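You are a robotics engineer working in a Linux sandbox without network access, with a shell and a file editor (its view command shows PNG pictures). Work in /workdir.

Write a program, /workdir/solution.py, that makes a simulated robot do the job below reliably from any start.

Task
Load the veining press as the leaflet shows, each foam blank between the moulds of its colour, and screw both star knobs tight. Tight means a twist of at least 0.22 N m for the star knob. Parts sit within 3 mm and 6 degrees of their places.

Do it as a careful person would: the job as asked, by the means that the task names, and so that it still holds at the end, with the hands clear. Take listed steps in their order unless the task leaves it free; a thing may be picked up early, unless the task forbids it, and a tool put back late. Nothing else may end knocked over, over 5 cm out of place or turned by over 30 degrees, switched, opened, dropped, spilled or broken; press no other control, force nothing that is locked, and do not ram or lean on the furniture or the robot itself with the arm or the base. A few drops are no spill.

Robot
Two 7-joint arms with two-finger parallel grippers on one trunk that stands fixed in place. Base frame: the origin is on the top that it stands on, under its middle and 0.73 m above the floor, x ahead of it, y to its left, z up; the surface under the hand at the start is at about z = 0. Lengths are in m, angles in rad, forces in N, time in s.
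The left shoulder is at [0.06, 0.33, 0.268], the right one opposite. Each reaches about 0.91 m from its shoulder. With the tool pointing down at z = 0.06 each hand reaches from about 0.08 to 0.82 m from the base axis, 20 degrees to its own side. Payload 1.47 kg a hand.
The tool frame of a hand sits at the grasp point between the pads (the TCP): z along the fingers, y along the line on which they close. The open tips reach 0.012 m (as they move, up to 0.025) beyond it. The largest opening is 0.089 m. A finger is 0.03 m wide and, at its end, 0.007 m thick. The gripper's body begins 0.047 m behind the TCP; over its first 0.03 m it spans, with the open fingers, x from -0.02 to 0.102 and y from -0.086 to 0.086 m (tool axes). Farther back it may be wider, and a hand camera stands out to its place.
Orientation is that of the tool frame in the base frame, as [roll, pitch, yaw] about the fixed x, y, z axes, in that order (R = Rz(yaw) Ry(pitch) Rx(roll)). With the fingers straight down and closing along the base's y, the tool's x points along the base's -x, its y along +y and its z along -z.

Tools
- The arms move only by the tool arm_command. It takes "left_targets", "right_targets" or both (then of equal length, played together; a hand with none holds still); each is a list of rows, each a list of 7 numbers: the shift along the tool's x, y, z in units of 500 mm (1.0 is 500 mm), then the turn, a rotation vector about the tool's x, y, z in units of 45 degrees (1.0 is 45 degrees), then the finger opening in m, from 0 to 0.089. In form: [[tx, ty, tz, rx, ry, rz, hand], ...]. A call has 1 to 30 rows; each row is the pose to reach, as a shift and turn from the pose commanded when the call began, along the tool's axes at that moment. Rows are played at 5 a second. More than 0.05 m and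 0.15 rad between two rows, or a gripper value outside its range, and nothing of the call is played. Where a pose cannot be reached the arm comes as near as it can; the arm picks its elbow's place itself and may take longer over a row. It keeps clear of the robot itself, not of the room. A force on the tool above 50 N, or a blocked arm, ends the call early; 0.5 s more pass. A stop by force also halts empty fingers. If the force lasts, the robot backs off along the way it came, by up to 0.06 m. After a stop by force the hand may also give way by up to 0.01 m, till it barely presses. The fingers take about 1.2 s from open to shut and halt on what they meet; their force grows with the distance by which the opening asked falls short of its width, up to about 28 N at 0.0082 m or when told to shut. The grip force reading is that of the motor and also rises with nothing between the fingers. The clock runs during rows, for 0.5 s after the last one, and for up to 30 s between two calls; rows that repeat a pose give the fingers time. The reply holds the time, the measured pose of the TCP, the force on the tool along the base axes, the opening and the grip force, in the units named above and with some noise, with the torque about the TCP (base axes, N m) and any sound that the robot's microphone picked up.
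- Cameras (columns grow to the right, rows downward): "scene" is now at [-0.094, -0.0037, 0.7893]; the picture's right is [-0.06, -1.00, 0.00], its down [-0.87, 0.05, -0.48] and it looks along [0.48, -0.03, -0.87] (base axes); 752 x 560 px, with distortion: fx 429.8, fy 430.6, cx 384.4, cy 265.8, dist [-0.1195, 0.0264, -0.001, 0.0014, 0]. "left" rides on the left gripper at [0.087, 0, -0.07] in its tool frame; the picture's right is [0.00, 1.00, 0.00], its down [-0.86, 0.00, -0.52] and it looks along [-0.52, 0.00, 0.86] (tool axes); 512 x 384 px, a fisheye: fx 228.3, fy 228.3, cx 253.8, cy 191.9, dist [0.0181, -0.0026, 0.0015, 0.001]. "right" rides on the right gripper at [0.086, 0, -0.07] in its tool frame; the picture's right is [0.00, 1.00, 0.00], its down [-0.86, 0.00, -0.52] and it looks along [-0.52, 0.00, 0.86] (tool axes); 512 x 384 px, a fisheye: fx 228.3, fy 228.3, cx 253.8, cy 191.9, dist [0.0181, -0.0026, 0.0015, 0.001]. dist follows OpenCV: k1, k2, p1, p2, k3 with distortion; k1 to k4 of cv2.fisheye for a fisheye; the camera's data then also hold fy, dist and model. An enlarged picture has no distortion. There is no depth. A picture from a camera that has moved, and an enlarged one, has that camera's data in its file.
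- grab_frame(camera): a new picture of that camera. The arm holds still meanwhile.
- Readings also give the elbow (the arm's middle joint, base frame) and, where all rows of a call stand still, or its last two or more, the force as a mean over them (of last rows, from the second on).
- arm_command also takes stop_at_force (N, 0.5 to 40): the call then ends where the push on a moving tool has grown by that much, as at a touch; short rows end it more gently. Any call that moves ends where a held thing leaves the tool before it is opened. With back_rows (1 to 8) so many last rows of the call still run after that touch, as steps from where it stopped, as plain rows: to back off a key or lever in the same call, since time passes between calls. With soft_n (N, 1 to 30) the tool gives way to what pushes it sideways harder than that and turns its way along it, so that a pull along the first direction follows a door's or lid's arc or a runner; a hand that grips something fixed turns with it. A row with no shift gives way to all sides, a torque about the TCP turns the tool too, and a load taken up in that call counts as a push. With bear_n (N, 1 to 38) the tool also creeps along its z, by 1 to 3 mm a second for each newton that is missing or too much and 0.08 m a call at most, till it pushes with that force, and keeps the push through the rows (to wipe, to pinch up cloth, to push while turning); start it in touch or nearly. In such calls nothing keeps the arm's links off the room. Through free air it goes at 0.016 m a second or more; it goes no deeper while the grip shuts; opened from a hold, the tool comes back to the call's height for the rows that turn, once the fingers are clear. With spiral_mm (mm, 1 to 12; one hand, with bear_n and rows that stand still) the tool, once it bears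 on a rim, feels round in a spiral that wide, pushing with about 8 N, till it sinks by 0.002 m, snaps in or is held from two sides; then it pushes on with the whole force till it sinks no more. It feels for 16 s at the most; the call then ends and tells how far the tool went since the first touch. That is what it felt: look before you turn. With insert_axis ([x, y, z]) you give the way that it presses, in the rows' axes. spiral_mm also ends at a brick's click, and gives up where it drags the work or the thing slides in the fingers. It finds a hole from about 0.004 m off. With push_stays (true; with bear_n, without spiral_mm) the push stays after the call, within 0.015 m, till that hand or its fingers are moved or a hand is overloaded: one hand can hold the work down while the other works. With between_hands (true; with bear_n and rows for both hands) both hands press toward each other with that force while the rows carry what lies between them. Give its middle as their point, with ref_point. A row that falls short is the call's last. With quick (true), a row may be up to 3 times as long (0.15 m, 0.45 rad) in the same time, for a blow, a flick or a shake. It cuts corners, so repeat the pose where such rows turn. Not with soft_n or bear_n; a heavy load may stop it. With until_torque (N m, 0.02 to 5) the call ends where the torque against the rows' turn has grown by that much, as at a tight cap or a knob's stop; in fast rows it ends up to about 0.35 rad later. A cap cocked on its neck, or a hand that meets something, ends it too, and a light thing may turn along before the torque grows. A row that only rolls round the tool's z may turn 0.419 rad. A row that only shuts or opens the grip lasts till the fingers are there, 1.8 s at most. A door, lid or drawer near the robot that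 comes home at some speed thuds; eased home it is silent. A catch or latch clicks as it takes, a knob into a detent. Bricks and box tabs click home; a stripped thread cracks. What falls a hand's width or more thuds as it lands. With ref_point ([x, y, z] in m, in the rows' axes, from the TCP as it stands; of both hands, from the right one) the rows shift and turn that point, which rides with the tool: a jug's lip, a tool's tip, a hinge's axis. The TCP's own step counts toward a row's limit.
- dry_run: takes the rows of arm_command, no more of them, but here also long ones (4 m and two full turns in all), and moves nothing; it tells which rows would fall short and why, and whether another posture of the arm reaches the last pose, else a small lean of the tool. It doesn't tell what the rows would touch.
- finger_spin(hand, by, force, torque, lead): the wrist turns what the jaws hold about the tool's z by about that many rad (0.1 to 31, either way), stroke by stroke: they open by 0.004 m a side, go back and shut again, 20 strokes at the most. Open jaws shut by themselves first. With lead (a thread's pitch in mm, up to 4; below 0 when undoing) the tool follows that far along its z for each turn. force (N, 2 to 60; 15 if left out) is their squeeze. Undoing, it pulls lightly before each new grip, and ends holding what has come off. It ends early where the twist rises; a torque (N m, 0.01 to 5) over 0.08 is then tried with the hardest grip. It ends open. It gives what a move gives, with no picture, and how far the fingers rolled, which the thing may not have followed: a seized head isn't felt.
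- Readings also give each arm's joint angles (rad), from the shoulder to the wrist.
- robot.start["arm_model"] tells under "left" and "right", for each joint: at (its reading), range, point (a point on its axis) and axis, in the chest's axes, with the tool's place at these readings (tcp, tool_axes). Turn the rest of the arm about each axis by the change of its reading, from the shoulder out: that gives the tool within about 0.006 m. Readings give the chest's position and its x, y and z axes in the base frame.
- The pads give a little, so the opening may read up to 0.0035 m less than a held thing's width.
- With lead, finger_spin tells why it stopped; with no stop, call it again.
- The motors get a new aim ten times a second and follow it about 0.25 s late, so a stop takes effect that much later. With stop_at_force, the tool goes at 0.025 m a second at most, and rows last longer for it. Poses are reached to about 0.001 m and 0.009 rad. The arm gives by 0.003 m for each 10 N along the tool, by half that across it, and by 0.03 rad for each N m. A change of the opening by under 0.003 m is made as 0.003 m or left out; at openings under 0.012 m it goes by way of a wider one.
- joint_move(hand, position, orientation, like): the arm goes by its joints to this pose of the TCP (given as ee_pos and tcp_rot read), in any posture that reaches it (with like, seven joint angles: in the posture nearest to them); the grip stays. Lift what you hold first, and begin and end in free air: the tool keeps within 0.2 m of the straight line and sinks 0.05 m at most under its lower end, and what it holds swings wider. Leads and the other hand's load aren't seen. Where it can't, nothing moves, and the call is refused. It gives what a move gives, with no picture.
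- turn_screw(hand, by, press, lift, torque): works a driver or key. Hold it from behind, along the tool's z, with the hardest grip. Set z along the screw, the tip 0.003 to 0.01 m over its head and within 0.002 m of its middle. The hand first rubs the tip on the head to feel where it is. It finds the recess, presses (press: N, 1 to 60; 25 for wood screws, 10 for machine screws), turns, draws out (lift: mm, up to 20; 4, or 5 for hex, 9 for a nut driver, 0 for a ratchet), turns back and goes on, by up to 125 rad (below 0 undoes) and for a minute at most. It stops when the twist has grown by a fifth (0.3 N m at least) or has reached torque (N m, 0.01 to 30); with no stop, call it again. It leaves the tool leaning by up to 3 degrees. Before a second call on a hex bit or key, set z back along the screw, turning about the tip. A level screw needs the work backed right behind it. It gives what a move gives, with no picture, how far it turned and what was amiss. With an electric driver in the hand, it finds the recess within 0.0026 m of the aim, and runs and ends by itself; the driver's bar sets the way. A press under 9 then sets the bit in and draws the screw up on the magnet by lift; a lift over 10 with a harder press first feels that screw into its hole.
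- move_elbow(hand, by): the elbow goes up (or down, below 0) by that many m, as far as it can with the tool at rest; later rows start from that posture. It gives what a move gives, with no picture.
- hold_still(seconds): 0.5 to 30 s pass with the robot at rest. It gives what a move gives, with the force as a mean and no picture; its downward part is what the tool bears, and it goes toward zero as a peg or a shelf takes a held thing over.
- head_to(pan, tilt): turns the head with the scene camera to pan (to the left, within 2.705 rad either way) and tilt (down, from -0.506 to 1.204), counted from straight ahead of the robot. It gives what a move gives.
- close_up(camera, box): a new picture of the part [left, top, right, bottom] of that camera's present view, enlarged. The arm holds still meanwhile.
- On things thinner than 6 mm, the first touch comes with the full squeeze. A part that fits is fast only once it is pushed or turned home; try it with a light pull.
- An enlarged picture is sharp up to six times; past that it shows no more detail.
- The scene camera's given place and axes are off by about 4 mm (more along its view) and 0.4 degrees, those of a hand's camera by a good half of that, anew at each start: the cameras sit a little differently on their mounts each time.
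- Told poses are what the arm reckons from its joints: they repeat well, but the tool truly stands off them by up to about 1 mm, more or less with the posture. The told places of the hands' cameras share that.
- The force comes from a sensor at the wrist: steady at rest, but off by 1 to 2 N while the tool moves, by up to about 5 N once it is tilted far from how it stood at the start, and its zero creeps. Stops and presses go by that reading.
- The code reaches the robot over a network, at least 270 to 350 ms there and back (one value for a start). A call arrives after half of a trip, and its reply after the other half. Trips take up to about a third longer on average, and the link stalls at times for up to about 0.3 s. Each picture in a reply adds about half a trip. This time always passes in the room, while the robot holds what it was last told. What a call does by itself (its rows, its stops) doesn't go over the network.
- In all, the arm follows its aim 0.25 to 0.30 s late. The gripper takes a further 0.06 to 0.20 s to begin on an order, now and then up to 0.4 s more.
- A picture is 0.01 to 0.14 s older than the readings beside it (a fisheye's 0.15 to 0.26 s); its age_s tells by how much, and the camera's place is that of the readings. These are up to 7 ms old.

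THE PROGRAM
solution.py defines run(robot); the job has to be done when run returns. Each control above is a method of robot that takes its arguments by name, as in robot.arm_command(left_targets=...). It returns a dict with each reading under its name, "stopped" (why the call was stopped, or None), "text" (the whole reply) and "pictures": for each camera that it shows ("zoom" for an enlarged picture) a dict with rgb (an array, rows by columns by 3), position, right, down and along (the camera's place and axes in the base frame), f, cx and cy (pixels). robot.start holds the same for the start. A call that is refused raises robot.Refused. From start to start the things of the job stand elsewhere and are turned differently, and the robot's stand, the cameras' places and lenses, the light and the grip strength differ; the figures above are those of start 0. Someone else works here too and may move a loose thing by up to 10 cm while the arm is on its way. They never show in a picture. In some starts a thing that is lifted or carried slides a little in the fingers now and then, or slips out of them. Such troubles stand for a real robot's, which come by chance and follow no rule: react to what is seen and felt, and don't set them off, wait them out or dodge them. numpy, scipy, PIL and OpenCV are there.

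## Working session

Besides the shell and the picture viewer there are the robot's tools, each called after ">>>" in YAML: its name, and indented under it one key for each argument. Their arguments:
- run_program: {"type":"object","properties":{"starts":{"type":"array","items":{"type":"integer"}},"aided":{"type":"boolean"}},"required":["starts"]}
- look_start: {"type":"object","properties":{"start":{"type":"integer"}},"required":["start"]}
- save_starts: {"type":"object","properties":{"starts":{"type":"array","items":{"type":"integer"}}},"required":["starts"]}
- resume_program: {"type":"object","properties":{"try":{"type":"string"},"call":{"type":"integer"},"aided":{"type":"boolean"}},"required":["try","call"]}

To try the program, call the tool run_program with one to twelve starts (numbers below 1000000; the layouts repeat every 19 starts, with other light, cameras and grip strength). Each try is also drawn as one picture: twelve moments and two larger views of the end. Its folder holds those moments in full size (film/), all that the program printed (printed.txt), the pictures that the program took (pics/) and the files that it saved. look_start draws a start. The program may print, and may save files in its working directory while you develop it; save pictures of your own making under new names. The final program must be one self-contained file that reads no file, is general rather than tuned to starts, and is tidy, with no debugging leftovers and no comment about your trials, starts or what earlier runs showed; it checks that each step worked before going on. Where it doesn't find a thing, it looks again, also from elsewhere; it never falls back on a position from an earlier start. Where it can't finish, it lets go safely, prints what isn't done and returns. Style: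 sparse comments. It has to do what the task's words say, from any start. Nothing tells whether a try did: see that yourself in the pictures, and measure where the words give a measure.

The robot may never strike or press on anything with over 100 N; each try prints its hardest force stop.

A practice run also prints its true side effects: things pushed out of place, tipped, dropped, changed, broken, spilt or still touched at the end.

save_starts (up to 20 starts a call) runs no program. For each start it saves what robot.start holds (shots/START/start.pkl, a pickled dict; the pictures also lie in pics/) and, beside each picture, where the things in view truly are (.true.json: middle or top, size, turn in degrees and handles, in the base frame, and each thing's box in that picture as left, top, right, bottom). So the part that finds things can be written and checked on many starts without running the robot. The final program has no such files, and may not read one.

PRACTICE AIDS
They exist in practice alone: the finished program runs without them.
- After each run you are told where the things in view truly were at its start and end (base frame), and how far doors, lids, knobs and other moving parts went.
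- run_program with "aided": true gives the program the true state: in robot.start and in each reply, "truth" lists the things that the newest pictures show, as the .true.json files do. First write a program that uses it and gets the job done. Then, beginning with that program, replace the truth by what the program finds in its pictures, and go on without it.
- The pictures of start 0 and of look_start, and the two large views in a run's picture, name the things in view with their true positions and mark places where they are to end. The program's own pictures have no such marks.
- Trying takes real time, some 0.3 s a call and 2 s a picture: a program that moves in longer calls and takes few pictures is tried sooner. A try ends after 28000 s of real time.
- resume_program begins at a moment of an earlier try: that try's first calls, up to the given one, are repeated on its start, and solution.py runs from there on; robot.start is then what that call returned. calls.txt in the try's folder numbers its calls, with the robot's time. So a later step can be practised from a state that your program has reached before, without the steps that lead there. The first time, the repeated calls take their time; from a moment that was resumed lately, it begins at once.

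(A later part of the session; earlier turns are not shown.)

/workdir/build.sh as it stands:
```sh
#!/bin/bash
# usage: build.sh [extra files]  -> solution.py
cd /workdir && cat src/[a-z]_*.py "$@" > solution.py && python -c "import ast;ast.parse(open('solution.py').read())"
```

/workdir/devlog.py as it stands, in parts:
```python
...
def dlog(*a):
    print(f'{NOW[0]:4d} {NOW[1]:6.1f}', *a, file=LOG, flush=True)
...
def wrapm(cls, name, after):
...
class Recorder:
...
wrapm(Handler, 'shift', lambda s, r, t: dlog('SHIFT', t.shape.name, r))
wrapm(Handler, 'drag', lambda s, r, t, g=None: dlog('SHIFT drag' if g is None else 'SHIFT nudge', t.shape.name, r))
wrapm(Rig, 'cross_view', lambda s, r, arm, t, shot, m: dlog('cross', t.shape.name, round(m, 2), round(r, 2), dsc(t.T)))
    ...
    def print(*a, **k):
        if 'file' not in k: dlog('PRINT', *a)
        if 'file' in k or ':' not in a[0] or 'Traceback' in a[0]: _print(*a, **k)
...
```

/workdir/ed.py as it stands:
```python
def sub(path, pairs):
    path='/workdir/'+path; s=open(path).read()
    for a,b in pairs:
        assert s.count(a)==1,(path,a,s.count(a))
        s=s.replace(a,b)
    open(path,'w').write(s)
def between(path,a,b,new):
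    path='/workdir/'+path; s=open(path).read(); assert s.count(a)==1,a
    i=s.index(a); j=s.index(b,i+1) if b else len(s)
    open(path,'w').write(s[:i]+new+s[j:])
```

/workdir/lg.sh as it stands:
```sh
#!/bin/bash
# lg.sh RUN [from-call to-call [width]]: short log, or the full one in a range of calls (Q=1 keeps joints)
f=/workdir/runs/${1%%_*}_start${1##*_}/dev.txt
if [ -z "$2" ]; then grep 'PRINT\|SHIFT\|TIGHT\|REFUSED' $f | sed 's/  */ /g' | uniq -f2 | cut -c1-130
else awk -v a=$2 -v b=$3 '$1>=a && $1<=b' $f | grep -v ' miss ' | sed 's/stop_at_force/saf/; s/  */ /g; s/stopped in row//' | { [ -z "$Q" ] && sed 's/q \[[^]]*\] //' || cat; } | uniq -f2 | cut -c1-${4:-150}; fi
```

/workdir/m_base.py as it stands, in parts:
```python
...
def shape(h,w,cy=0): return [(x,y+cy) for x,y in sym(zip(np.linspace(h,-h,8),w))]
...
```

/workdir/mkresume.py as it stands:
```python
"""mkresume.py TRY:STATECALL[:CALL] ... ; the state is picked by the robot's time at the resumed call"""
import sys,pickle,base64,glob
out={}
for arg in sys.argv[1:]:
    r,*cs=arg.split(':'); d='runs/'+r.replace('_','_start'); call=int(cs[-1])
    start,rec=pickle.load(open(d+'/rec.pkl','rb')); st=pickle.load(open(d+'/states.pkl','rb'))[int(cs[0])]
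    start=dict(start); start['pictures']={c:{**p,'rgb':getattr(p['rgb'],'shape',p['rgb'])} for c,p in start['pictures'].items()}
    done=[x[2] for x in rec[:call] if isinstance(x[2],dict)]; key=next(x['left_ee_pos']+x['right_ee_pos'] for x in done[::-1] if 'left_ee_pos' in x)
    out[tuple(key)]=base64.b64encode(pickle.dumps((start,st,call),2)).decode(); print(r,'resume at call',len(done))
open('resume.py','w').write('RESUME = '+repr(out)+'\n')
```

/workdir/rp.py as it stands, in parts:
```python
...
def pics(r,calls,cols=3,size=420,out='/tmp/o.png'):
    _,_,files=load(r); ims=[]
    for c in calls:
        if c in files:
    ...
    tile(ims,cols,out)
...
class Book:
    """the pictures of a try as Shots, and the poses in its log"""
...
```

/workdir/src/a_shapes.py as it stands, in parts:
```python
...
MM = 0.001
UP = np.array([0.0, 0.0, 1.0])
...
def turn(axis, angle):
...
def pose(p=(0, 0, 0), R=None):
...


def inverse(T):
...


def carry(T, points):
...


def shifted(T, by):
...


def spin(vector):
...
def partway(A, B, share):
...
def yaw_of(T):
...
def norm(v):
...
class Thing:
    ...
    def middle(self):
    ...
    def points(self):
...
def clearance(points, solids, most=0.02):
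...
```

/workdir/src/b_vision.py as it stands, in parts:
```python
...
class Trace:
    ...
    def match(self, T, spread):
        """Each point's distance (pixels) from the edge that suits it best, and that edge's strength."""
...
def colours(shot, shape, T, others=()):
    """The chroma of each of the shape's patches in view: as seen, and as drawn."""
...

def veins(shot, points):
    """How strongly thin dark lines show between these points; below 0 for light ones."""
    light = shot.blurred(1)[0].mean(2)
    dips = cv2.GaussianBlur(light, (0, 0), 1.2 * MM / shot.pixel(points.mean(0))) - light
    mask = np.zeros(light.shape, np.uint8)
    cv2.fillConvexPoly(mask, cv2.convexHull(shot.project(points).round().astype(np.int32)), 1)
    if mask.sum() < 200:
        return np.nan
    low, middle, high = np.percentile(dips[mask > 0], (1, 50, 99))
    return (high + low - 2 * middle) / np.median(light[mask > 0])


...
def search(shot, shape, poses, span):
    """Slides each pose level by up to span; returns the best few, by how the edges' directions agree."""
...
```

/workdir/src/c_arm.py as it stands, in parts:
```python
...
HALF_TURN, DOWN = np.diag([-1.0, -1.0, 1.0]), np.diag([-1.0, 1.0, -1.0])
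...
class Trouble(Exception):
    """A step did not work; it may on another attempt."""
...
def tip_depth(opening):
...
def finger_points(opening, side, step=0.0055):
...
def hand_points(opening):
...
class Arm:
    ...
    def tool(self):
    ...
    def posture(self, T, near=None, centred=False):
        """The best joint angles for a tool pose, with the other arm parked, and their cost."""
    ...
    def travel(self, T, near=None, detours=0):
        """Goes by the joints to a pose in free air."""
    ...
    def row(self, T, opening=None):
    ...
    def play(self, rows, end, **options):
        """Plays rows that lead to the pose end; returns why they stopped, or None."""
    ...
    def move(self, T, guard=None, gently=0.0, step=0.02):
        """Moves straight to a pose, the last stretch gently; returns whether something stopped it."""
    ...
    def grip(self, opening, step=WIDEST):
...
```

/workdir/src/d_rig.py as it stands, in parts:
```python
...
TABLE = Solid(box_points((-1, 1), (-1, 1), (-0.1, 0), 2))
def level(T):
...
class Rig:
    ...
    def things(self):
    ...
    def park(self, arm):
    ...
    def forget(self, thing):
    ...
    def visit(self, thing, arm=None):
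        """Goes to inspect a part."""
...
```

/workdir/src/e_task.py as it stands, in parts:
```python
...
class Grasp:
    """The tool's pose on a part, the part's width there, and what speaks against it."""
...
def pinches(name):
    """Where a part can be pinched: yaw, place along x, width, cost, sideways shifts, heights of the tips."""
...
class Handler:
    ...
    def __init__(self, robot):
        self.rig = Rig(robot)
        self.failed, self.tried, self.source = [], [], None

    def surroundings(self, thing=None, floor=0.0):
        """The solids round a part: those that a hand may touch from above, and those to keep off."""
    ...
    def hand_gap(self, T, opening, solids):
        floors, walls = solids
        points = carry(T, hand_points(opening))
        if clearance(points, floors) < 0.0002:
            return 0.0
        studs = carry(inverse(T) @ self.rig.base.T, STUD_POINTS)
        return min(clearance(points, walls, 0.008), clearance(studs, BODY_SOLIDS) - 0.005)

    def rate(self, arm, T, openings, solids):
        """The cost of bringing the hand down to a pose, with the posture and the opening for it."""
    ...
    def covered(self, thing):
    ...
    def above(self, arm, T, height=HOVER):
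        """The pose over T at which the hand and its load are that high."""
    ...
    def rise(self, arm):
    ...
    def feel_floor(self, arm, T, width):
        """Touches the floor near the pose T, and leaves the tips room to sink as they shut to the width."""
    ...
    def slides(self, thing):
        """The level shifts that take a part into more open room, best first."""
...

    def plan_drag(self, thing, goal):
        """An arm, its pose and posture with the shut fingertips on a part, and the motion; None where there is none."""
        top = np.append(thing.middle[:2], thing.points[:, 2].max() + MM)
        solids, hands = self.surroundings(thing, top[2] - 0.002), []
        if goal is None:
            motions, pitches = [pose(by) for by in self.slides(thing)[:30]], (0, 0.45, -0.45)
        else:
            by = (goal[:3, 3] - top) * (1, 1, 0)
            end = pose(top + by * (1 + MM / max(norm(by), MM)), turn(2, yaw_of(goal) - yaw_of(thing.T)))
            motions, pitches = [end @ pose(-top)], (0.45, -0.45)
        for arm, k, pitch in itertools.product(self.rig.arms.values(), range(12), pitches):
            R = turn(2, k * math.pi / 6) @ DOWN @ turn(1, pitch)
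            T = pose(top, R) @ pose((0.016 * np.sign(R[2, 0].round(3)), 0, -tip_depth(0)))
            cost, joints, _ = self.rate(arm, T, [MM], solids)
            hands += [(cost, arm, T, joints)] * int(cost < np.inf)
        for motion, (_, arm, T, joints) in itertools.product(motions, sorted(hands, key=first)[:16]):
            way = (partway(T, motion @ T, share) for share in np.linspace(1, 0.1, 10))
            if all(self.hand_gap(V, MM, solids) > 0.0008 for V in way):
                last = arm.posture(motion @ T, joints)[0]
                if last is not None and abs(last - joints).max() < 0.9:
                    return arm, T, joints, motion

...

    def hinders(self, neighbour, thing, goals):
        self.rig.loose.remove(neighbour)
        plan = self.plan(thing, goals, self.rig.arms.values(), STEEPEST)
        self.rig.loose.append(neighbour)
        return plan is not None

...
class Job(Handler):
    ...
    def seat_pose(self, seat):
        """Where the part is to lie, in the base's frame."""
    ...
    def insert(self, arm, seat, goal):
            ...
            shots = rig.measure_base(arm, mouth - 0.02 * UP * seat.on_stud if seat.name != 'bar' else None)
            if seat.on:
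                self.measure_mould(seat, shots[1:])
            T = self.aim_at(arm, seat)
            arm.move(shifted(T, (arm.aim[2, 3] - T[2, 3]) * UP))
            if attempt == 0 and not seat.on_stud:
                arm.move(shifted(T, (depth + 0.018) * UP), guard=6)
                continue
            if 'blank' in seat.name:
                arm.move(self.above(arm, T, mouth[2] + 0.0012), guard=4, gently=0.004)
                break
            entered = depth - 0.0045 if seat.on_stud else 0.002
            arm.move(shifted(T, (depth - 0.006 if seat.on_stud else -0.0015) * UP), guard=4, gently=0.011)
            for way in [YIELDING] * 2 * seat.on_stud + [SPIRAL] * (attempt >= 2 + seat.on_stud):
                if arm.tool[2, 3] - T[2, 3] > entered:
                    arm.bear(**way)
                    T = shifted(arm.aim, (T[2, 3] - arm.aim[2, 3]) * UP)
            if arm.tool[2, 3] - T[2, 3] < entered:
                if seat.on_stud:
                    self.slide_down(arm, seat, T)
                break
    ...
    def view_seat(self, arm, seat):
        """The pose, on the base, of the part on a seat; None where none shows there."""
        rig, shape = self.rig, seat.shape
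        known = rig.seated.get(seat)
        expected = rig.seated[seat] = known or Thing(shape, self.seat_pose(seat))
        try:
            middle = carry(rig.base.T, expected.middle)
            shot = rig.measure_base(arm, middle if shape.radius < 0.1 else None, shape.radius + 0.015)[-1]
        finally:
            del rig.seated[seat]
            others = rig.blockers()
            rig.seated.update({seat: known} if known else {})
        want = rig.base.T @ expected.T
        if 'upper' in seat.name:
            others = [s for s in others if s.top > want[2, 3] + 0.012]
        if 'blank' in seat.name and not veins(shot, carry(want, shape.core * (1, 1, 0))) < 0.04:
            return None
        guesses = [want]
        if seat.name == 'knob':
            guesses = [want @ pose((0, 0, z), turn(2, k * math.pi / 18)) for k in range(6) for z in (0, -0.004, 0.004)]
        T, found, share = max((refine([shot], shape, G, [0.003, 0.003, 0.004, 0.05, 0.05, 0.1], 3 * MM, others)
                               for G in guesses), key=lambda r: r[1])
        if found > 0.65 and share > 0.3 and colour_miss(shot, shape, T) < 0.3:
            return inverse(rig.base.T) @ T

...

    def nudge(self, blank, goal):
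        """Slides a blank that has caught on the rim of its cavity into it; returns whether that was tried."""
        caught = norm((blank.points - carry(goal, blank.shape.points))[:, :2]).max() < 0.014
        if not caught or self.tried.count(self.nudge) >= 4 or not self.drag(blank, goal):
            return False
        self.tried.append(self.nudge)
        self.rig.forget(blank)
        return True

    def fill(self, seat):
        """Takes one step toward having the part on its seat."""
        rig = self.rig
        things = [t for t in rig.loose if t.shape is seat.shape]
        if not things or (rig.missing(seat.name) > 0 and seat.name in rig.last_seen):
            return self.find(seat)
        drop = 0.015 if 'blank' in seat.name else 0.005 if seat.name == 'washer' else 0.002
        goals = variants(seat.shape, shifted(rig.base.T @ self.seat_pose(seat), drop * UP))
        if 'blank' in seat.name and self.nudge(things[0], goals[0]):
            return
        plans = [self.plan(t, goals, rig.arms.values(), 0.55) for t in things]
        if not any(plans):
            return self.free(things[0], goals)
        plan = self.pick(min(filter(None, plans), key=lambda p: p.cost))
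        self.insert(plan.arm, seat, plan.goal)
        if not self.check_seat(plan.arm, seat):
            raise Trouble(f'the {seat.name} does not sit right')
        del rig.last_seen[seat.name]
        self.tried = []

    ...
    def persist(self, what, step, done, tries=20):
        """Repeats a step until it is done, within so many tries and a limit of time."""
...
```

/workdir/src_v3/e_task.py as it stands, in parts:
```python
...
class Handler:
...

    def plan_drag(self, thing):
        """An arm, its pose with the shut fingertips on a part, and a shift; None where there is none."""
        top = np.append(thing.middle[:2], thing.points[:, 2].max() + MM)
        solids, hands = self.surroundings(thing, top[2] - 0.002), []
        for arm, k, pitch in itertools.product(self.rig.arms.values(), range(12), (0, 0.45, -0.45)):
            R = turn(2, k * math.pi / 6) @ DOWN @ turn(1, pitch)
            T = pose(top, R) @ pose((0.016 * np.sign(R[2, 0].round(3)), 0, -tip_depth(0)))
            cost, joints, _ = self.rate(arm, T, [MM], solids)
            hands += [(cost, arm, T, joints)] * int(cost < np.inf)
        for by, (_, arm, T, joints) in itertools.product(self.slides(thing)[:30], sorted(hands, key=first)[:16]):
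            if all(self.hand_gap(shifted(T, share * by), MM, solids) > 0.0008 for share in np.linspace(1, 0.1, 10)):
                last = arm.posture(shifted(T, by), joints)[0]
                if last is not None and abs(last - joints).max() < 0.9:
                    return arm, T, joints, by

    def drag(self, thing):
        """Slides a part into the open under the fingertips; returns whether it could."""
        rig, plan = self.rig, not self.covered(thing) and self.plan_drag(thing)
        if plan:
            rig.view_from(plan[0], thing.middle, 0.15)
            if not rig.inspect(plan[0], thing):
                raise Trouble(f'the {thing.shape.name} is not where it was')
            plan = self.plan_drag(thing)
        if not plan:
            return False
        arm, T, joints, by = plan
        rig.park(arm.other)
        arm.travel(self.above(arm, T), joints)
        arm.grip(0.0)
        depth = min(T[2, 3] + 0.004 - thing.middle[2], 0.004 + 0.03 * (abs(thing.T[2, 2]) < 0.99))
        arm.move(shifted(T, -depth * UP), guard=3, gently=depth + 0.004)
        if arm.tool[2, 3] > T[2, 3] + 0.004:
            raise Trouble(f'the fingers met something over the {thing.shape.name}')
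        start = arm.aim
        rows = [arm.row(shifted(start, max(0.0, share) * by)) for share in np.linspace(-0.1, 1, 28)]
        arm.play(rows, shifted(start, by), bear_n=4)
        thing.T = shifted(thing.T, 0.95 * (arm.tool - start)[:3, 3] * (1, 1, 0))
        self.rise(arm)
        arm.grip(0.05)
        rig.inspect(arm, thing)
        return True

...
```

```bash
cd /workdir && cat > ev.py <<'E'
"""ev.py RUN...: compact events for blanks, poses relative to the base"""
from rp import *
import re
for r in sys.argv[1:]:
    b=Book(r); base=b.states[min(b.states)]['base'][1]; out=[]; last=''; on=False; shown=''
    for l in b.lines:
        c=l.split()[0]
        m=re.match(r' *(\d+) +[\d.]+ base \[([^]]*)\] r\[([^]]*)\]',l)
        if m: base=pose(np.array(m[2].split(),float)*MM,spin(np.array(m[3].split(),float)*MM))
        m=re.match(r' *(\d+) +[\d.]+ inspect (\w+) blank True \[([^]]*)\] r\[([^]]*)\]',l)
        if m:
            T=inverse(base)@pose(np.array(m[3].split(),float)*MM,spin(np.array(m[4].split(),float)*MM))
            last='(%.0f,%.0f,%.0f y%.0f t%.0f)'%(*T[:3,3]*1000,np.degrees(yaw_of(T)),np.degrees(np.arccos(min(1,T[2,2]))))
        e=None
        if 'DROP' in l: e='\n  '+c+'DROP'+l.split()[4][0]; on=True; last=''
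        elif not on: continue
        elif 'picked' in l:
            m=re.search(r'picked (.*?) (left|right) .*lean (\S+) open (\S+)',l); e=('pick' if 'blank' in m[1] else 'PICK '+m[1])+('L' if float(m[4])>0.0495 else '')+m[3][1:3]
        elif 'missed' in l: e='miss'
        elif 'met something' in l: e='met'
        elif 'not where' in l: e='gone' if 'base' not in l else 'BASE'
        elif 'not sit' in l: e='notsit'
        elif 'nudge' in l and 'True' in l: e='nudge'
        elif 'drag' in l and 'True' in l: e='drag'
        elif 'SEAT' in l and 'None' not in l: e='seat?'
        elif 'above 50' in l or 'over 50' in l or 'exceed' in l: e='FORCE'
        elif 'cannot be taken' in l: e='cant'
        elif 'nowhere' in l: e='lost'
        elif 'slipped' in l and out and 'DROP' not in out[-1]: e='slip'
        if e:
            if last!=shown and e in('miss','met','nudge','drag','cant') or e.startswith('pick') and 'DROP' not in e and last!=shown: e=last+e; shown=last
            if e in ('drag','nudge') or e.endswith('drag'): e+=c
            if not(out and out[-1]==e=='cant'): out.append(e)
    print(r,' '.join(out))
E
export OMP_NUM_THREADS=1 OPENBLAS_NUM_THREADS=1; python ev.py 027_{62,65,67,69,70,71,72,73,74,75,77}
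```

```text
027_62 
  99DROPl (-2,37,27 y1 t9)nudge seat? (-1,37,26 y1 t9)nudge seat? (54,190,10 y-0 t0)pick.0 
  149DROPp (19,-39,30 y1 t0)pick.2 
  166DROPp (7,-38,28 y-0 t13)nudge seat?
027_65 
  91DROPl (-10,80,12 y-11 t2)miss (-9,81,11 y-7 t0)pickL.4 
  128DROPl (1,42,29 y-0 t17)nudge seat? (72,183,32 y-178 t90)drag171 gone PICK barL.2 (52,167,5 y37 t21)pickL.2 
  211DROPp gone PICK upper petal mouldL.0 gone gone (8,-3,21 y-19 t44)drag306 gone (18,-4,24 y8 t40)drag330 gone (22,-5,25 y19 t40)pickL.4 
  359DROPp PICK sleeve.0 (-1,-7,24 y18 t40)drag398 gone gone gone (104,439,13 y152 t3)miss gone
027_67 
  86DROPl (-2,36,27 y1 t11)nudge seat? PICK barL.2 (-1,37,22 y-0 t1)cant seat? (55,190,10 y0 t0)pick.0 
  143DROPp (15,-35,30 y-5 t0)pick.2 
  160DROPp (21,-37,30 y-5 t0)pick.2 
  178DROPp (-3,-40,29 y-1 t20)nudge (-2,-40,28 y-2 t17)nudge (-3,-39,28 y-2 t15)nudge (-2,-39,26 y-2 t14)cant (-0,-39,27 y-2 t13)drag273 (76,-16,14 y73 t54)cant gone gone seat?
027_69 
  94DROPl (0,53,30 y3 t0)pickL.2 
  111DROPl gone (6,34,30 y-6 t0)nudge gone (3,33,28 y-5 t16)cant nudge195 (3,33,29 y-6 t17)nudge (2,33,29 y-5 t17)cant nudge265 seat? (55,189,10 y-0 t0)pick.0 
  277DROPp (47,12,11 y20 t27)pick.1 
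  301DROPp (66,-27,7 y-172 t18)pick.1 
  324DROPp (9,-33,29 y20 t17)cant drag351 gone (41,-21,17 y25 t48)cant pick.2 (-12,437,-6 y-150 t0)miss (-10,433,-6 y-149 t0)pick.2 seat?
027_70 
  85DROPl (-2,50,30 y-0 t0)pick.2 
  100DROPl (-2,36,26 y3 t12)nudge seat? (55,190,10 y-0 t0)pick.0 
  131DROPp gone gone gone slip gone PICK barL.0 gone seat?
027_71 
  98DROPl seat? (55,190,10 y-0 t0)pick.0 
  112DROPp (-2,-22,30 y0 t0)pick.2 
  129DROPp (22,-40,30 y-1 t0)pick.2 
  147DROPp (-6,-43,30 y-6 t22)nudge (-6,-43,29 y-5 t20)nudge nudge205 nudge223 (-5,-41,30 y-5 t19)drag243 gone (-41,-56,17 y-3 t50)pick.4 seat?
027_72 
  88DROPl (-4,50,30 y2 t0)pick.2 
  104DROPl (6,39,29 y1 t17)nudge (3,38,28 y2 t15)nudge (2,38,28 y3 t15)nudge (-0,36,27 y2 t12)nudge (-2,38,26 y-2 t14)cant (1,36,29 y0 t5)drag206 gone gone seat? (66,186,10 y-2 t0)pick.0 
  232DROPp (45,23,15 y2 t42)pick.3 
  249DROPp seat? (4,-40,23 y4 t6)cant cant seat? (3,-39,23 y3 t7)cant cant seat? gone seat? PICK upper petal mouldL.0 slip gone gone seat? seat? PICK barL.0 seat? seat? lost (3,-40,28 y1 t11)cant drag429 gone (4,-40,25 y4 t4)cant cant seat?
027_73 
  156DROPp gone gone PICK upper petal mouldL.0 gone gone gone (38,-38,18 y-0 t52)pick.6 
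  276DROPp (63,-56,7 y170 t16)pick.0 
  298DROPp (77,-24,0 y155 t0)pickL.4 seat?
027_74 
  97DROPl (4,34,28 y1 t17)nudge (3,34,29 y0 t17)nudge (2,34,29 y0 t17)nudge seat? (55,190,10 y-0 t0)pick.0 
  158DROPp (18,-3,22 y-18 t42)drag178 gone gone gone gone gone gone (18,-2,21 y-20 t41)drag287 gone (19,-2,21 y-21 t40)drag328 gone gone gone (19,-3,21 y-21 t41)drag415 gone (17,-3,20 y-19 t40)drag460 gone (27,-3,21 y-19 t41)drag481
027_75 
  92DROPl (-30,78,11 y-150 t0)drag109 gone (-58,78,7 y-145 t25)miss (-61,80,0 y-139 t0)cant (-60,79,0 y-139 t0)drag157 (-101,40,0 y-140 t0)pick.2 
  167DROPl (-48,62,9 y87 t34)miss (-48,59,9 y91 t31)miss (-50,63,6 y92 t30)pickL.0 
  218DROPl (-114,26,0 y-123 t0)pick.2 seat? (56,189,10 y0 t0)pick.0 
  261DROPp (58,35,7 y-0 t17)pick.0 
  280DROPp (64,-11,6 y-172 t16)pick.0 
  301DROPp (66,-39,0 y-122 t0)drag325 (135,-9,0 y-121 t0)pick.2 seat?
027_77 
  95DROPl (5,79,11 y22 t0)cant cant (5,79,11 y23 t0)cant cant (6,78,15 y21 t11)miss (2,79,11 y23 t0)cant cant (4,78,15 y22 t11)miss (6,78,15 y24 t14)miss gone (34,57,9 y96 t34)pickL.1 slip (34,52,9 y77 t37)miss miss drag254 gone (39,49,7 y73 t29)pickL.1 
  275DROPl (8,30,37 y9 t46)nudge gone seat? (71,190,10 y-1 t0)pick.0 
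  322DROPp gone (21,-3,24 y-13 t57)drag355 gone (45,-4,11 y-9 t27)pick.2 slip (54,-87,7 y123 t26)miss (59,-85,5 y122 t21)miss (59,-84,7 y117 t25)miss drag446 (85,-32,0 y112 t0)pick.2 
  461DROPp (81,-32,0 y-174 t0)pick.2 seat?
```

```bash
cd /workdir && grep -h 'stopped' runs/027_start7[47]/dev.txt | grep -v 'as much as was asked' | sed 's/q \[[^]]*\]//; s/  */ /g' | cut -c1-200; ./lg.sh 027_77 349 356 140 | grep arm_c; echo; ./lg.sh 027_74 172 178 140 | grep arm_c; echo; ./lg.sh 027_74 108 148 140 | grep -B1 bear_n | grep arm_c;  grep ' base \[' runs/027_start77/dev.txt | sed 's/  */ /g' | awk '$1>300' | head
```

```text
 457 1665.3 . arm_c l 28 {'stop_at_force': 3} [353.1 -52.3 60.2] F [0.8, -0.7, 1.2] Mz -0.01 w 0.0 0.1 stopped in row 14 (left hand): the force on the tool passed its limit at 50 N (the readings are f
 38 85.2 . arm_c l 7 [290.5 354.8 142.8] F [0.1, 0.1, 0.2] Mz 0.0 w 0.0461 0.1 stopped in row 7 (left hand): the held thing left the tool; the commanded pose is now the measured one
 161 306.2 . arm_c l 1 [337.9 85.5 48.7] F [0.4, -0.4, 2.2] Mz -0.01 w 0.0397 0.1 stopped in row 1 (left hand): the force on the tool passed its limit at 50 N (the readings are from after the 
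 212 424.0 . joint l [369.8 42.6 142. ] F [-1.0, -0.5, -0.1] Mz -0.02 w 0.0397 0.2 stopped (left hand): the held thing left the tool; the commanded pose is now the measured one
 380 826.3 . joint r [348.5 -29.1 139.8] F [0.6, 0.5, 0.0] Mz -0.02 w 0.0272 0.0 stopped (right hand): the held thing left the tool; the commanded pose is now the measured one
 419 902.6 . arm_c l 4 [394.3 -84.6 38.3] F [0.2, 0.1, 1.5] Mz -0.04 w 0.0392 0.6 stopped in row 4 (left hand): the held thing left the tool; the commanded pose is now the measured one
 351 758.1 . arm_c l 1 [344. -2.9 135.9] F [0.0, 0.3, 0.6] Mz -0.02 w 0.0 18.1 
 352 764.2 . arm_c l 30 {'saf': 3} [342.9 -2.7 60. ] F [-0.2, 0.3, 1.0] Mz -0.03 w 0.0 17.9  18 (left hand): the force on the tool changed b
 353 770.8 . arm_c l 28 {'bear_n': 4} [403.2 -2.4 39.4] F [-0.1, 0.2, 0.7] Mz -0.03 w 0.0 17.8 
 354 773.1 . arm_c l 7 [402.1 -2.5 137.2] F [-0.4, 0.2, 0.8] Mz -0.04 w 0.0 17.3 
 355 775.0 . arm_c l 1 [402.1 -2.4 137. ] F [-0.1, 0.1, 0.7] Mz -0.03 w 0.0499 0.1 

 174 398.2 . arm_c l 1 [353.7 -52.7 136.2] F [0.1, -0.3, 0.0] Mz 0.0 w 0.0 14.4 
 175 403.9 . arm_c l 29 {'saf': 3} [354.6 -53. 61.8] F [-0.1, 0.3, 0.8] Mz -0.01 w 0.0 14.5  15 (left hand): the force on the tool changed b
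 176 410.5 . arm_c l 28 {'bear_n': 4} [244.3 -51.4 36.7] F [0.1, 0.0, 0.1] Mz -0.01 w 0.0 15.3 
 177 412.9 . arm_c l 7 [244.5 -51.5 136.6] F [0.2, -0.2, 0.1] Mz -0.02 w 0.0 14.8 
 178 414.8 . arm_c l 1 [244.5 -51.5 136.3] F [0.2, -0.3, 0.0] Mz -0.02 w 0.05 0.1 

 111 230.4 . arm_c l 19 {'saf': 3} [337.4 -12.3 64.4] F [0.0, 0.0, 1.2] Mz 0.0 w 0.0 18.3  14 (left hand): the force on the tool changed by 
 112 236.9 . arm_c l 28 {'bear_n': 4} [333.8 -8.6 62.8] F [0.6, -0.3, 3.8] Mz 0.01 w 0.0 18.8 
 127 279.8 . arm_c l 19 {'saf': 3} [336.1 -12. 64.2] F [0.1, 0.3, 1.4] Mz 0.0 w 0.0 18.7  14 (left hand): the force on the tool changed by a
 128 286.4 . arm_c l 28 {'bear_n': 4} [333.1 -7.3 62.3] F [0.1, -0.7, 3.4] Mz 0.01 w 0.0 19.5 
 143 334.5 . arm_c l 19 {'saf': 3} [335.9 -12.3 64.3] F [0.1, 0.2, 1.3] Mz -0.01 w 0.0 20.5  15 (left hand): the force on the tool changed b
 144 341.1 . arm_c l 28 {'bear_n': 4} [333. -7.4 62.7] F [0.6, -0.5, 2.9] Mz 0.0 w 0.0 18.9 
 301 641.3 base [321.76 -1.11 5.93] r[ 0. 0. 16.01]
 313 665.5 base [321.56 -1.52 5.79] r[ 0. 0. 15.2]
 339 726.9 base [321.79 -1.05 5.89] r[ 0. 0. 15.4]
 384 832.8 base [321.22 -1.02 5.85] r[ 0. 0. 16.02]
 465 998.7 base [322.1 -1.01 5.72] r[ 0. 0. 14.99]
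 480 1023.9 base [321.17 -1.32 6. ] r[ 0. 0. 14.78]
 485 1031.3 base [321.13 -1.31 5.93] r[ 0. 0. 14.07]
 491 1040.8 base [321.17 -1.09 5.77] r[ 0. 0. 14.14]
```

```bash
cd /workdir && python - <<'E'
from rp import *
b=Book('027_77'); cs=[c for c in sorted(b.files) if 310<c<400]; print(cs)
pics('027_77',[313,325,328,339,343,349,358,361,383][:9] and [c for c in cs[::3]][:12],4,290)
E
```

```text
[312, 313, 316, 317, 325, 329, 330, 332, 334, 335, 338, 339, 341, 343, 344, 346, 348, 349, 359, 360, 363, 367, 368, 370, 372, 373, 383, 384, 386, 389, 390, 392, 395, 396]
```

View /tmp/o.png

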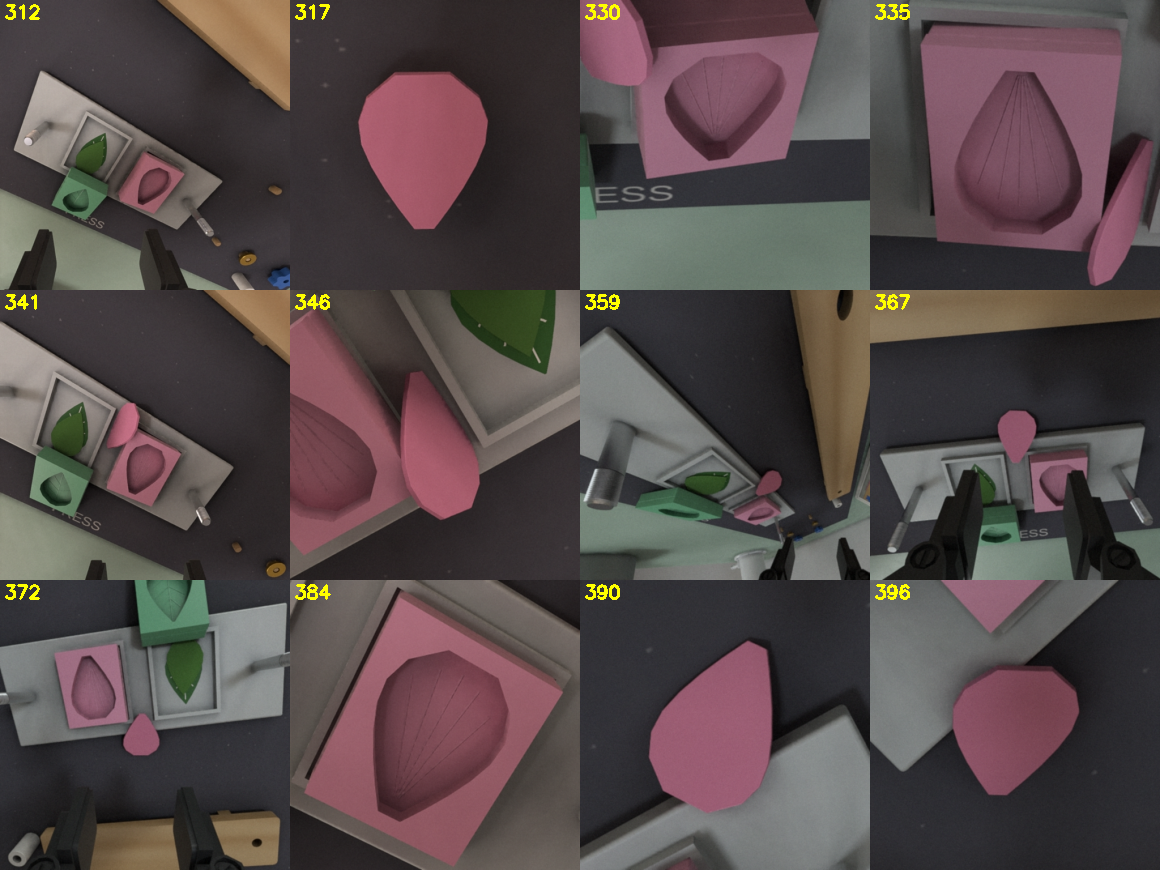

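```bash
cd /workdir && python - <<'E'
from ed import *
sub('src/b_vision.py',[('''def veins(shot''','''def filled(shot, mould, others):
    """Whether the cavity of a lower mould shows another colour than its top."""
    seen = [pair[0] for pair in colours(shot, mould.shape, mould.T, others)]
    return len(seen) == 2 and norm(seen[1] - seen[0]) > 0.075


def veins(shot''')])
between('src/e_task.py','    def plan_drag','    def hinders','''    def fingertip(self, arm, thing, point, R):
        """The pose in which the shut fingers, coming down over a point, touch a part."""
        T = pose((*point[:2], thing.points[:, 2].max() + MM), R) @ pose((0.016 * np.sign(R[2, 0].round(3)), 0, -tip_depth(0)))
        tips, solids = carry(T, hand_points(MM)), thing.solids()
        tips = tips[tips[:, 2] < tips[:, 2].min() + 0.025]
        return shifted(T, -next((k for k in range(30) if clearance(tips - k * MM * UP, solids) < 1.5 * MM), 0) * MM * UP)

    def plan_drag(self, thing, goal):
        """An arm, its pose and posture with the shut fingertips on a part, and the motion; None where there is none."""
        if goal is None:
            start, motions, pitches = thing.middle, [pose(by) for by in self.slides(thing)[:30]], (0, 0.45, -0.45)
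            solids, sink = self.surroundings(thing, thing.points[:, 2].min()), thing.middle[2] - thing.points[:, 2].min()
        else:
            way = (goal[:3, 3] - thing.middle) * (1, 1, 0)
            way *= min(2, 0.008 / norm(way))
            start, pitches = goal[:3, 3] - way, (0.45, -0.45)
            motions = [pose(start + 2 * way, turn(2, yaw_of(goal) - yaw_of(thing.T))) @ pose(-start)]
            solids, sink = self.surroundings(thing, 0.04), 0
            solids = solids[0][:1], solids[1]
        hands = []
        for arm, k, pitch in itertools.product(self.rig.arms.values(), range(12), pitches):
            T = self.fingertip(arm, thing, start, turn(2, k * math.pi / 6) @ DOWN @ turn(1, pitch))
            cost, joints, _ = self.rate(arm, T, [MM], solids)
            hands += [(cost + 3 * (goal is not None) * abs(T[:3, 1] @ thing.T[:3, 1]), arm, T, joints)] * int(cost < np.inf)
        for motion, (_, arm, T, joints) in itertools.product(motions, sorted(hands, key=first)[:16]):
            end = shifted(motion @ T, -min(sink, 0.01) * UP * ('blank' in thing.shape.name))
            if all(self.hand_gap(partway(T, end, share), MM, ([TABLE], solids[1])) > 0.0008 for share in np.linspace(1, 0.1, 10)):
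                last = arm.posture(end, joints)[0]
                if last is not None and abs(last - joints).max() < 0.9:
                    return arm, T, joints, motion

    def drag(self, thing, goal=None):
        """Slides a part under the fingertips, into the open or to a goal; returns whether it could."""
        rig, plan = self.rig, not self.covered(thing) and self.plan_drag(thing, goal)
        if plan:
            rig.visit(thing, plan[0])
            plan = self.plan_drag(thing, goal)
        if not plan:
            return False
        arm, T, joints, motion = plan
        rig.park(arm.other)
        arm.travel(self.above(arm, T), joints)
        arm.grip(0.0)
        self.disturbed = True
        arm.move(shifted(T, -0.007 * UP), guard=3, gently=0.013)
        if arm.tool[2, 3] > T[2, 3] + 0.004:
            raise Trouble(f'the fingers met something over the {thing.shape.name}')
        start, end = arm.aim, motion @ arm.aim
        arm.play([arm.row(partway(start, end, max(0.0, share))) for share in np.linspace(-0.1, 1, 28)], end, bear_n=4)
        thing.T = shifted(thing.T, 0.95 * (arm.tool - start)[:3, 3] * (1, 1, 0))
        thing.views = thing.misses = 0
        self.rise(arm)
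        arm.grip(0.05)
        return True

''')
sub('src/e_task.py',[("self.failed, self.tried, self.source = [], [], None","self.failed, self.tried, self.source, self.disturbed = [], [], None, False"),
('''        if 'blank' in seat.name and not veins(shot, carry(want, shape.core * (1, 1, 0))) < 0.04:
            return None
''','''        if 'blank' in seat.name:
            mould = rig.seated[seat.on]
            if not filled(shot, Thing(mould.shape, rig.base.T @ mould.T), [s for t in rig.loose for s in t.solids()]):
                return None
''')])
E
cat > x4.py <<'E'
def work(self):
    seat = next(s for s in self.seats if s not in self.rig.seated)
    self.persist('x', lambda: self.fill(seat), lambda: seat in self.rig.seated, 8)
Job.work = work
E
for r in 74:97 72:104 71:147 67:178; do grep 'MARK fill' runs/027_start${r%%:*}/dev.txt | awk -v c=${r##*:} '$1>c' | head -2 | tr -s ' ' | tr '\n' ';'; done
```

```text
 98 194.6 MARK fill leaf blank; 103 199.2 MARK fill leaf blank; 105 206.3 MARK fill leaf blank; 110 211.0 MARK fill leaf blank; 152 279.2 MARK fill petal blank; 157 292.0 MARK fill petal blank; 183 353.2 MARK fill petal blank; 192 385.1 MARK fill petal blank;
```

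```bash
cd /workdir && python mkresume.py 027_74:103 027_72:110 027_71:157 027_67:192 && ./build.sh devlog.py resume.py x4.py
```

```text
027_74 resume at call 103
027_72 resume at call 110
027_71 resume at call 157
027_67 resume at call 192
```

>>> resume_program:
  try: "027_start74"
  call: 103

```text
start 74: the program ran to its end; ended at 295 s after 31 calls; force stops 0; side effects: none; picture: runs/028_start74/film.png
truly, at the start (base frame, m): lower leaf mould middle [0.289, 0.305, 0.015], turned -90.0 degrees; leaf blank middle [0.289, 0.14, 0.017], turned -90.0 degrees; upper leaf mould middle [0.289, 0.22, 0.016], turned -90.0 degrees; stop sleeve middle [0.262, -0.092, 0.022], turned -177.0 degrees; thick washer middle [0.289, -0.305, 0.017], turned -90.0 degrees; lower petal mould middle [0.399, 0.303, 0.015], turned -109.0 degrees; petal blank middle [0.389, 0.14, 0.017], turned -90.0 degrees; upper petal mould middle [0.389, 0.22, 0.016], turned -90.0 degrees; stop sleeve middle [0.469, -0.207, 0.022], turned -32.0 degrees; thick washer middle [0.389, -0.305, 0.017], turned -90.0 degrees; press bar middle [0.479, -0.05, 0.022], turned -90.0 degrees; star knob middle [0.297, -0.407, 0.016], turned -91.0 degrees; star knob middle [0.389, -0.39, 0.016], turned -90.0 degrees; press leaflet middle [0.639, -0.05, 0.133], turned -90.0 degrees; press project board middle [0.374, -0.05, 0.009], turned -90.0 degrees; press base middle [0.334, -0.05, 0.046], turned -90.0 degrees
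truly, at the end (base frame, m): lower leaf mould middle [0.335, -0.012, 0.027], turned -90.0 degrees; leaf blank middle [0.335, -0.011, 0.03], turned -90.0 degrees; upper leaf mould middle [0.289, 0.22, 0.016], turned -90.0 degrees; stop sleeve middle [0.262, -0.092, 0.022], turned -177.0 degrees; thick washer middle [0.289, -0.305, 0.017], turned -90.0 degrees; lower petal mould middle [0.335, -0.087, 0.027], turned -90.0 degrees; petal blank middle [0.389, 0.14, 0.017], turned -90.0 degrees; upper petal mould middle [0.389, 0.22, 0.016], turned -90.0 degrees; stop sleeve middle [0.469, -0.207, 0.022], turned -32.0 degrees; thick washer middle [0.389, -0.305, 0.017], turned -90.0 degrees; press bar middle [0.479, -0.05, 0.022], turned -90.0 degrees; star knob middle [0.297, -0.407, 0.016], turned -91.0 degrees; star knob middle [0.389, -0.39, 0.016], turned -90.0 degrees
calls 134 time 294.7 cpu 25
```

>>> resume_program:
  try: "027_start71"
  call: 157

```text
start 71: the program ran to its end; ended at 500 s after 75 calls; force stops 0; side effects: none; picture: runs/029_start71/film.png
truly, at the start (base frame, m): lower leaf mould middle [0.289, 0.405, 0.015], turned -90.0 degrees; leaf blank middle [0.289, 0.24, 0.017], turned -90.0 degrees; upper leaf mould middle [0.289, 0.32, 0.016], turned -90.0 degrees; stop sleeve middle [0.362, -0.161, 0.022], turned 145.0 degrees; thick washer middle [0.289, -0.205, 0.017], turned -90.0 degrees; lower petal mould middle [0.389, 0.405, 0.015], turned -90.0 degrees; petal blank middle [0.389, 0.24, 0.017], turned -90.0 degrees; upper petal mould middle [0.389, 0.32, 0.016], turned -90.0 degrees; stop sleeve middle [0.509, -0.207, 0.022], turned -109.0 degrees; thick washer middle [0.389, -0.205, 0.017],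 turned -90.0 degrees; press bar middle [0.448, 0.039, 0.021], turned 85.0 degrees; star knob middle [0.289, -0.29, 0.016], turned -90.0 degrees; star knob middle [0.389, -0.29, 0.016], turned -90.0 degrees; press leaflet middle [0.646, 0.033, 0.133], turned -89.0 degrees; press project board middle [0.374, 0.05, 0.009], turned -90.0 degrees; press base middle [0.334, 0.05, 0.046], turned -90.0 degrees
truly, at the end (base frame, m): lower leaf mould middle [0.335, 0.087, 0.027], turned -90.0 degrees; leaf blank middle [0.335, 0.087, 0.03], turned -89.0 degrees; upper leaf mould middle [0.289, 0.32, 0.016], turned -90.0 degrees; stop sleeve middle [0.362, -0.161, 0.022], turned 145.0 degrees; thick washer middle [0.289, -0.205, 0.017], turned -90.0 degrees; lower petal mould middle [0.335, 0.013, 0.027], turned -90.0 degrees; petal blank middle [0.33, 0.01, 0.036], turned -91.0 degrees; upper petal mould middle [0.389, 0.32, 0.016], turned -90.0 degrees; stop sleeve middle [0.509, -0.207, 0.022], turned -109.0 degrees; thick washer middle [0.389, -0.205, 0.017], turned -90.0 degrees; press bar middle [0.448, 0.039, 0.021], turned 85.0 degrees; star knob middle [0.289, -0.29, 0.016], turned -90.0 degrees; star knob middle [0.389, -0.29, 0.016], turned -90.0 degrees
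Gave up x
calls 232 time 498.2 cpu 63
```

```bash
cd /workdir && for r in 028_74 029_71; do ./lg.sh $r 100 260 140 | grep -A0 'bear_n\|saf.: 3\|inspect\|PRINT' | cut -c1-105 | head -16; echo; done; ls runs/029_start71/pics | tail -4
```

```text
 108 206.1 inspect leaf blank True [339.21 -15.99 34.52] r[-272.48 -138.92 -6.15]
--
 111 223.1 . arm_c l 14 {'saf': 3} [342.5 -22.9 66.2] F [0.0, -0.3, 0.8] Mz -0.01 w 0.0 18.5  13 (left ha
 112 229.6 . arm_c l 28 {'bear_n': 4} [332.2 -18.5 59.1] F [1.7, -1.1, 5.2] Mz -0.01 w 0.0 19.2 
--
 123 259.9 inspect leaf blank True [333.92 -15.53 36.36] r[ 0. 0. 17.11]
--
 127 277.6 . arm_c l 14 {'saf': 3} [332.1 -22.2 61.3] F [0.0, -0.2, 0.1] Mz -0.01 w 0.0 17.9 
 128 284.2 . arm_c l 28 {'bear_n': 4} [339.7 -14.9 58.9] F [-2.8, -2.9, 6.1] Mz 0.0 w 0.0 19.0 
--
 134 294.7 PRINT Not done: placing the petal blank, placing the upper leaf mould, placing the upper petal

 162 301.2 inspect petal blank True [329.49 8.6 35.72] r[-276.02 112.75 -90.96]
--
 165 316.4 . arm_c l 14 {'saf': 3} [329.5 4.8 66.3] F [0.4, 0.9, 0.5] Mz -0.03 w 0.0 17.5  13 (left hand)
 166 322.9 . arm_c l 28 {'bear_n': 4} [342.7 12.5 62. ] F [-1.2, 1.7, 3.6] Mz -0.03 w 0.0 16.9 
--
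 182 358.8 inspect petal blank True [329.24 7.51 34.63] r[-311.19 124.25 -73.56]
--
 185 371.3 . arm_c r 14 {'saf': 3} [330. 12.3 66.1] F [0.3, 0.7, 0.5] Mz 0.02 w 0.0 19.4  12 (right hand)
 186 377.8 . arm_c r 28 {'bear_n': 4} [341. 24.7 60.5] F [-0.1, -0.4, 1.9] Mz 0.03 w 0.0 19.3 
--
 199 404.0 inspect petal blank True [330.64 9.06 35.06] r[-231.09 130.2 -68.39]
--
 202 417.5 . arm_c l 14 {'saf': 3} [330. 4.5 66.4] F [0.4, 1.0, 0.3] Mz -0.04 w 0.0 23.0  13 (left hand):
 203 424.1 . arm_c l 28 {'bear_n': 4} [341.8 11.3 62.4] F [-0.8, 0.7, 3.4] Mz -0.02 w 0.0 22.3 
--
 216 445.6 inspect petal blank True [330.71 8.04 35.24] r[-328.21 123.78 -42.83]

270_zoom.json
270_zoom.png
271_zoom.json
271_zoom.png
```

```bash
cd /workdir && python - <<'E'
from ed import *
between('src/e_task.py','    def fingertip','        arm, T, joints, motion = plan','''    def plan_drag(self, thing):
        """An arm, its pose and posture with the shut fingertips on a part, and a shift; None where there is none."""
        bottom, top = np.percentile(thing.points[:, 2], (0, 100))
        solids, own, hands = self.surroundings(thing, min(bottom, 0.024)), thing.solids(), []
        for arm, k, pitch in itertools.product(self.rig.arms.values(), range(12), (0, 0.45, -0.45)):
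            R = turn(2, k * math.pi / 6) @ DOWN @ turn(1, pitch)
            T = pose((*thing.middle[:2], top + MM), R) @ pose((0.016 * np.sign(R[2, 0].round(3)), 0, -tip_depth(0)))
            while T[2, 3] > bottom + 0.025 and clearance(carry(T, finger_points(MM, 1)), own) > 1.5 * MM:
                T = shifted(T, -MM * UP)
            cost, joints, _ = self.rate(arm, T, [MM], solids)
            hands += [(cost, arm, T, joints)] * int(cost < np.inf)
        sink = (thing.middle[2] - bottom) * UP * ('blank' in thing.shape.name)
        for by, (_, arm, T, joints) in itertools.product(self.slides(thing)[:30], sorted(hands, key=first)[:16]):
            way = (shifted(T, share * by - sink) for share in np.linspace(1, 0.1, 10))
            if all(self.hand_gap(V, MM, ([], solids[1])) > 0.0008 for V in way):
                last = arm.posture(shifted(T, by), joints)[0]
                if last is not None and abs(last - joints).max() < 0.9:
                    return arm, T, joints, by

    def drag(self, thing):
        """Slides a part into the open under the fingertips; returns whether it could."""
        rig, plan = self.rig, not self.covered(thing) and self.plan_drag(thing)
        if plan:
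            rig.visit(thing, plan[0])
            plan = self.plan_drag(thing)
        if not plan:
            return False
''')
sub('src/e_task.py',[("arm, T, joints, motion = plan","arm, T, joints, by = plan"),
("start, end = arm.aim, motion @ arm.aim","start, end = arm.aim, shifted(arm.aim, by)"),
('''        if 'blank' in seat.name and self.nudge(things[0], goals[0]):
            return
''','''        if 'blank' in seat.name and self.nudge(things[0], seat):
            return
''')])
between('src/e_task.py','    def nudge','    def fill','''    def nudge(self, blank, seat):
        """Shoves a blank that has caught on the rim of its cavity in between the fingers; returns whether it tried."""
        rig = self.rig
        goal = rig.base.T @ self.seat_pose(seat) @ pose((seat.mouth - seat.T[2, 3]) * UP)
        off = inverse(goal) @ blank.T
        caught = norm(off[:2, 3]) < 0.012 and abs(yaw_of(off)) < 0.45 and blank.points[:, 2].min() < goal[2, 3] - 0.0015
        if not caught or self.tried.count(seat) >= 6:
            return False
        if not blank.views:
            rig.visit(blank)
            return True
        here, solids, options = goal @ level(shifted(off, -off[2, 3] * UP)), self.surroundings(blank, goal[2, 3]), []
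        for arm, (yaw, x, width, *_) in itertools.product(rig.arms.values(), pinches(seat.name)):
            grasp = Grasp((x, 0, 0.6), turn(2, math.radians(yaw)) @ DOWN, width, 0)
            cost, joints, opening = self.rate(arm, here @ grasp.T, grasp.width + np.array([0.009, 0.005]), solids)
            cost += 3 * self.tried.count(width) - 2000 * abs(off[:3, 3] @ grasp.T[:3, 1])
            options.append((cost, arm, grasp, joints, opening, width))
        _, arm, grasp, joints, opening, width = min(options, key=first)
        if joints is None:
            return False
        self.tried += [seat, width]
        self.disturbed = True
        rig.forget(blank)
        rig.park(arm.other)
        arm.travel(self.above(arm, here @ grasp.T), joints)
        arm.grip(opening)
        self.feel_floor(arm, here @ grasp.T, grasp.width)
        arm.grip(grasp.width - 0.0045, 0.003)
        end = goal @ grasp.T
        arm.move(shifted(end, (arm.aim - end)[2, 3] * UP), guard=5, gently=0.02)
        arm.grip(grasp.width + 0.005)
        self.rise(arm)
        return True

''')
sub('devlog.py',[("wrapm(Handler, 'drag', lambda s, r, t, g=None: dlog('SHIFT drag' if g is None else 'SHIFT nudge', t.shape.name, r))","wrapm(Handler, 'drag', lambda s, r, t: dlog('SHIFT drag', t.shape.name, r))\nwrapm(Job, 'nudge', lambda s, r, t, seat: r and t not in s.rig.loose and dlog('SHIFT nudge', t.shape.name, r))")])
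sub('src/e_task.py',[('''        if clearance(points, floors) < 0.0002:''','''        if clearance(points, floors) < 0.0002:''')])
E
./build.sh devlog.py resume.py x4.py
```

```text
(no output)
```

>>> resume_program:
  try: "027_start71"
  call: 157

```text
start 71: the program ran to its end; ended at 386 s after 39 calls; force stops 0; side effects: none; picture: runs/030_start71/film.png
truly, at the start (base frame, m): lower leaf mould middle [0.289, 0.405, 0.015], turned -90.0 degrees; leaf blank middle [0.289, 0.24, 0.017], turned -90.0 degrees; upper leaf mould middle [0.289, 0.32, 0.016], turned -90.0 degrees; stop sleeve middle [0.362, -0.161, 0.022], turned 145.0 degrees; thick washer middle [0.289, -0.205, 0.017], turned -90.0 degrees; lower petal mould middle [0.389, 0.405, 0.015], turned -90.0 degrees; petal blank middle [0.389, 0.24, 0.017], turned -90.0 degrees; upper petal mould middle [0.389, 0.32, 0.016], turned -90.0 degrees; stop sleeve middle [0.509, -0.207, 0.022], turned -109.0 degrees; thick washer middle [0.389, -0.205, 0.017], turned -90.0 degrees; press bar middle [0.448, 0.039, 0.021], turned 85.0 degrees; star knob middle [0.289, -0.29, 0.016], turned -90.0 degrees; star knob middle [0.389, -0.29, 0.016], turned -90.0 degrees; press leaflet middle [0.646, 0.033, 0.133], turned -89.0 degrees; press project board middle [0.374, 0.05, 0.009], turned -90.0 degrees; press base middle [0.334, 0.05, 0.046], turned -90.0 degrees
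truly, at the end (base frame, m): lower leaf mould middle [0.335, 0.087, 0.027], turned -90.0 degrees; leaf blank middle [0.335, 0.087, 0.03], turned -89.0 degrees; upper leaf mould middle [0.289, 0.32, 0.016], turned -90.0 degrees; stop sleeve middle [0.362, -0.161, 0.022], turned 145.0 degrees; thick washer middle [0.289, -0.205, 0.017], turned -90.0 degrees; lower petal mould middle [0.335, 0.014, 0.027], turned -90.0 degrees; petal blank middle [0.334, 0.013, 0.03], turned -93.0 degrees; upper petal mould middle [0.389, 0.32, 0.016], turned -90.0 degrees; stop sleeve middle [0.509, -0.207, 0.022], turned -109.0 degrees; thick washer middle [0.389, -0.205, 0.017], turned -90.0 degrees; press bar middle [0.448, 0.039, 0.021], turned 85.0 degrees; star knob middle [0.289, -0.29, 0.016], turned -90.0 degrees; star knob middle [0.389, -0.29, 0.016], turned -90.0 degrees
calls 196 time 386.2 cpu 16
```

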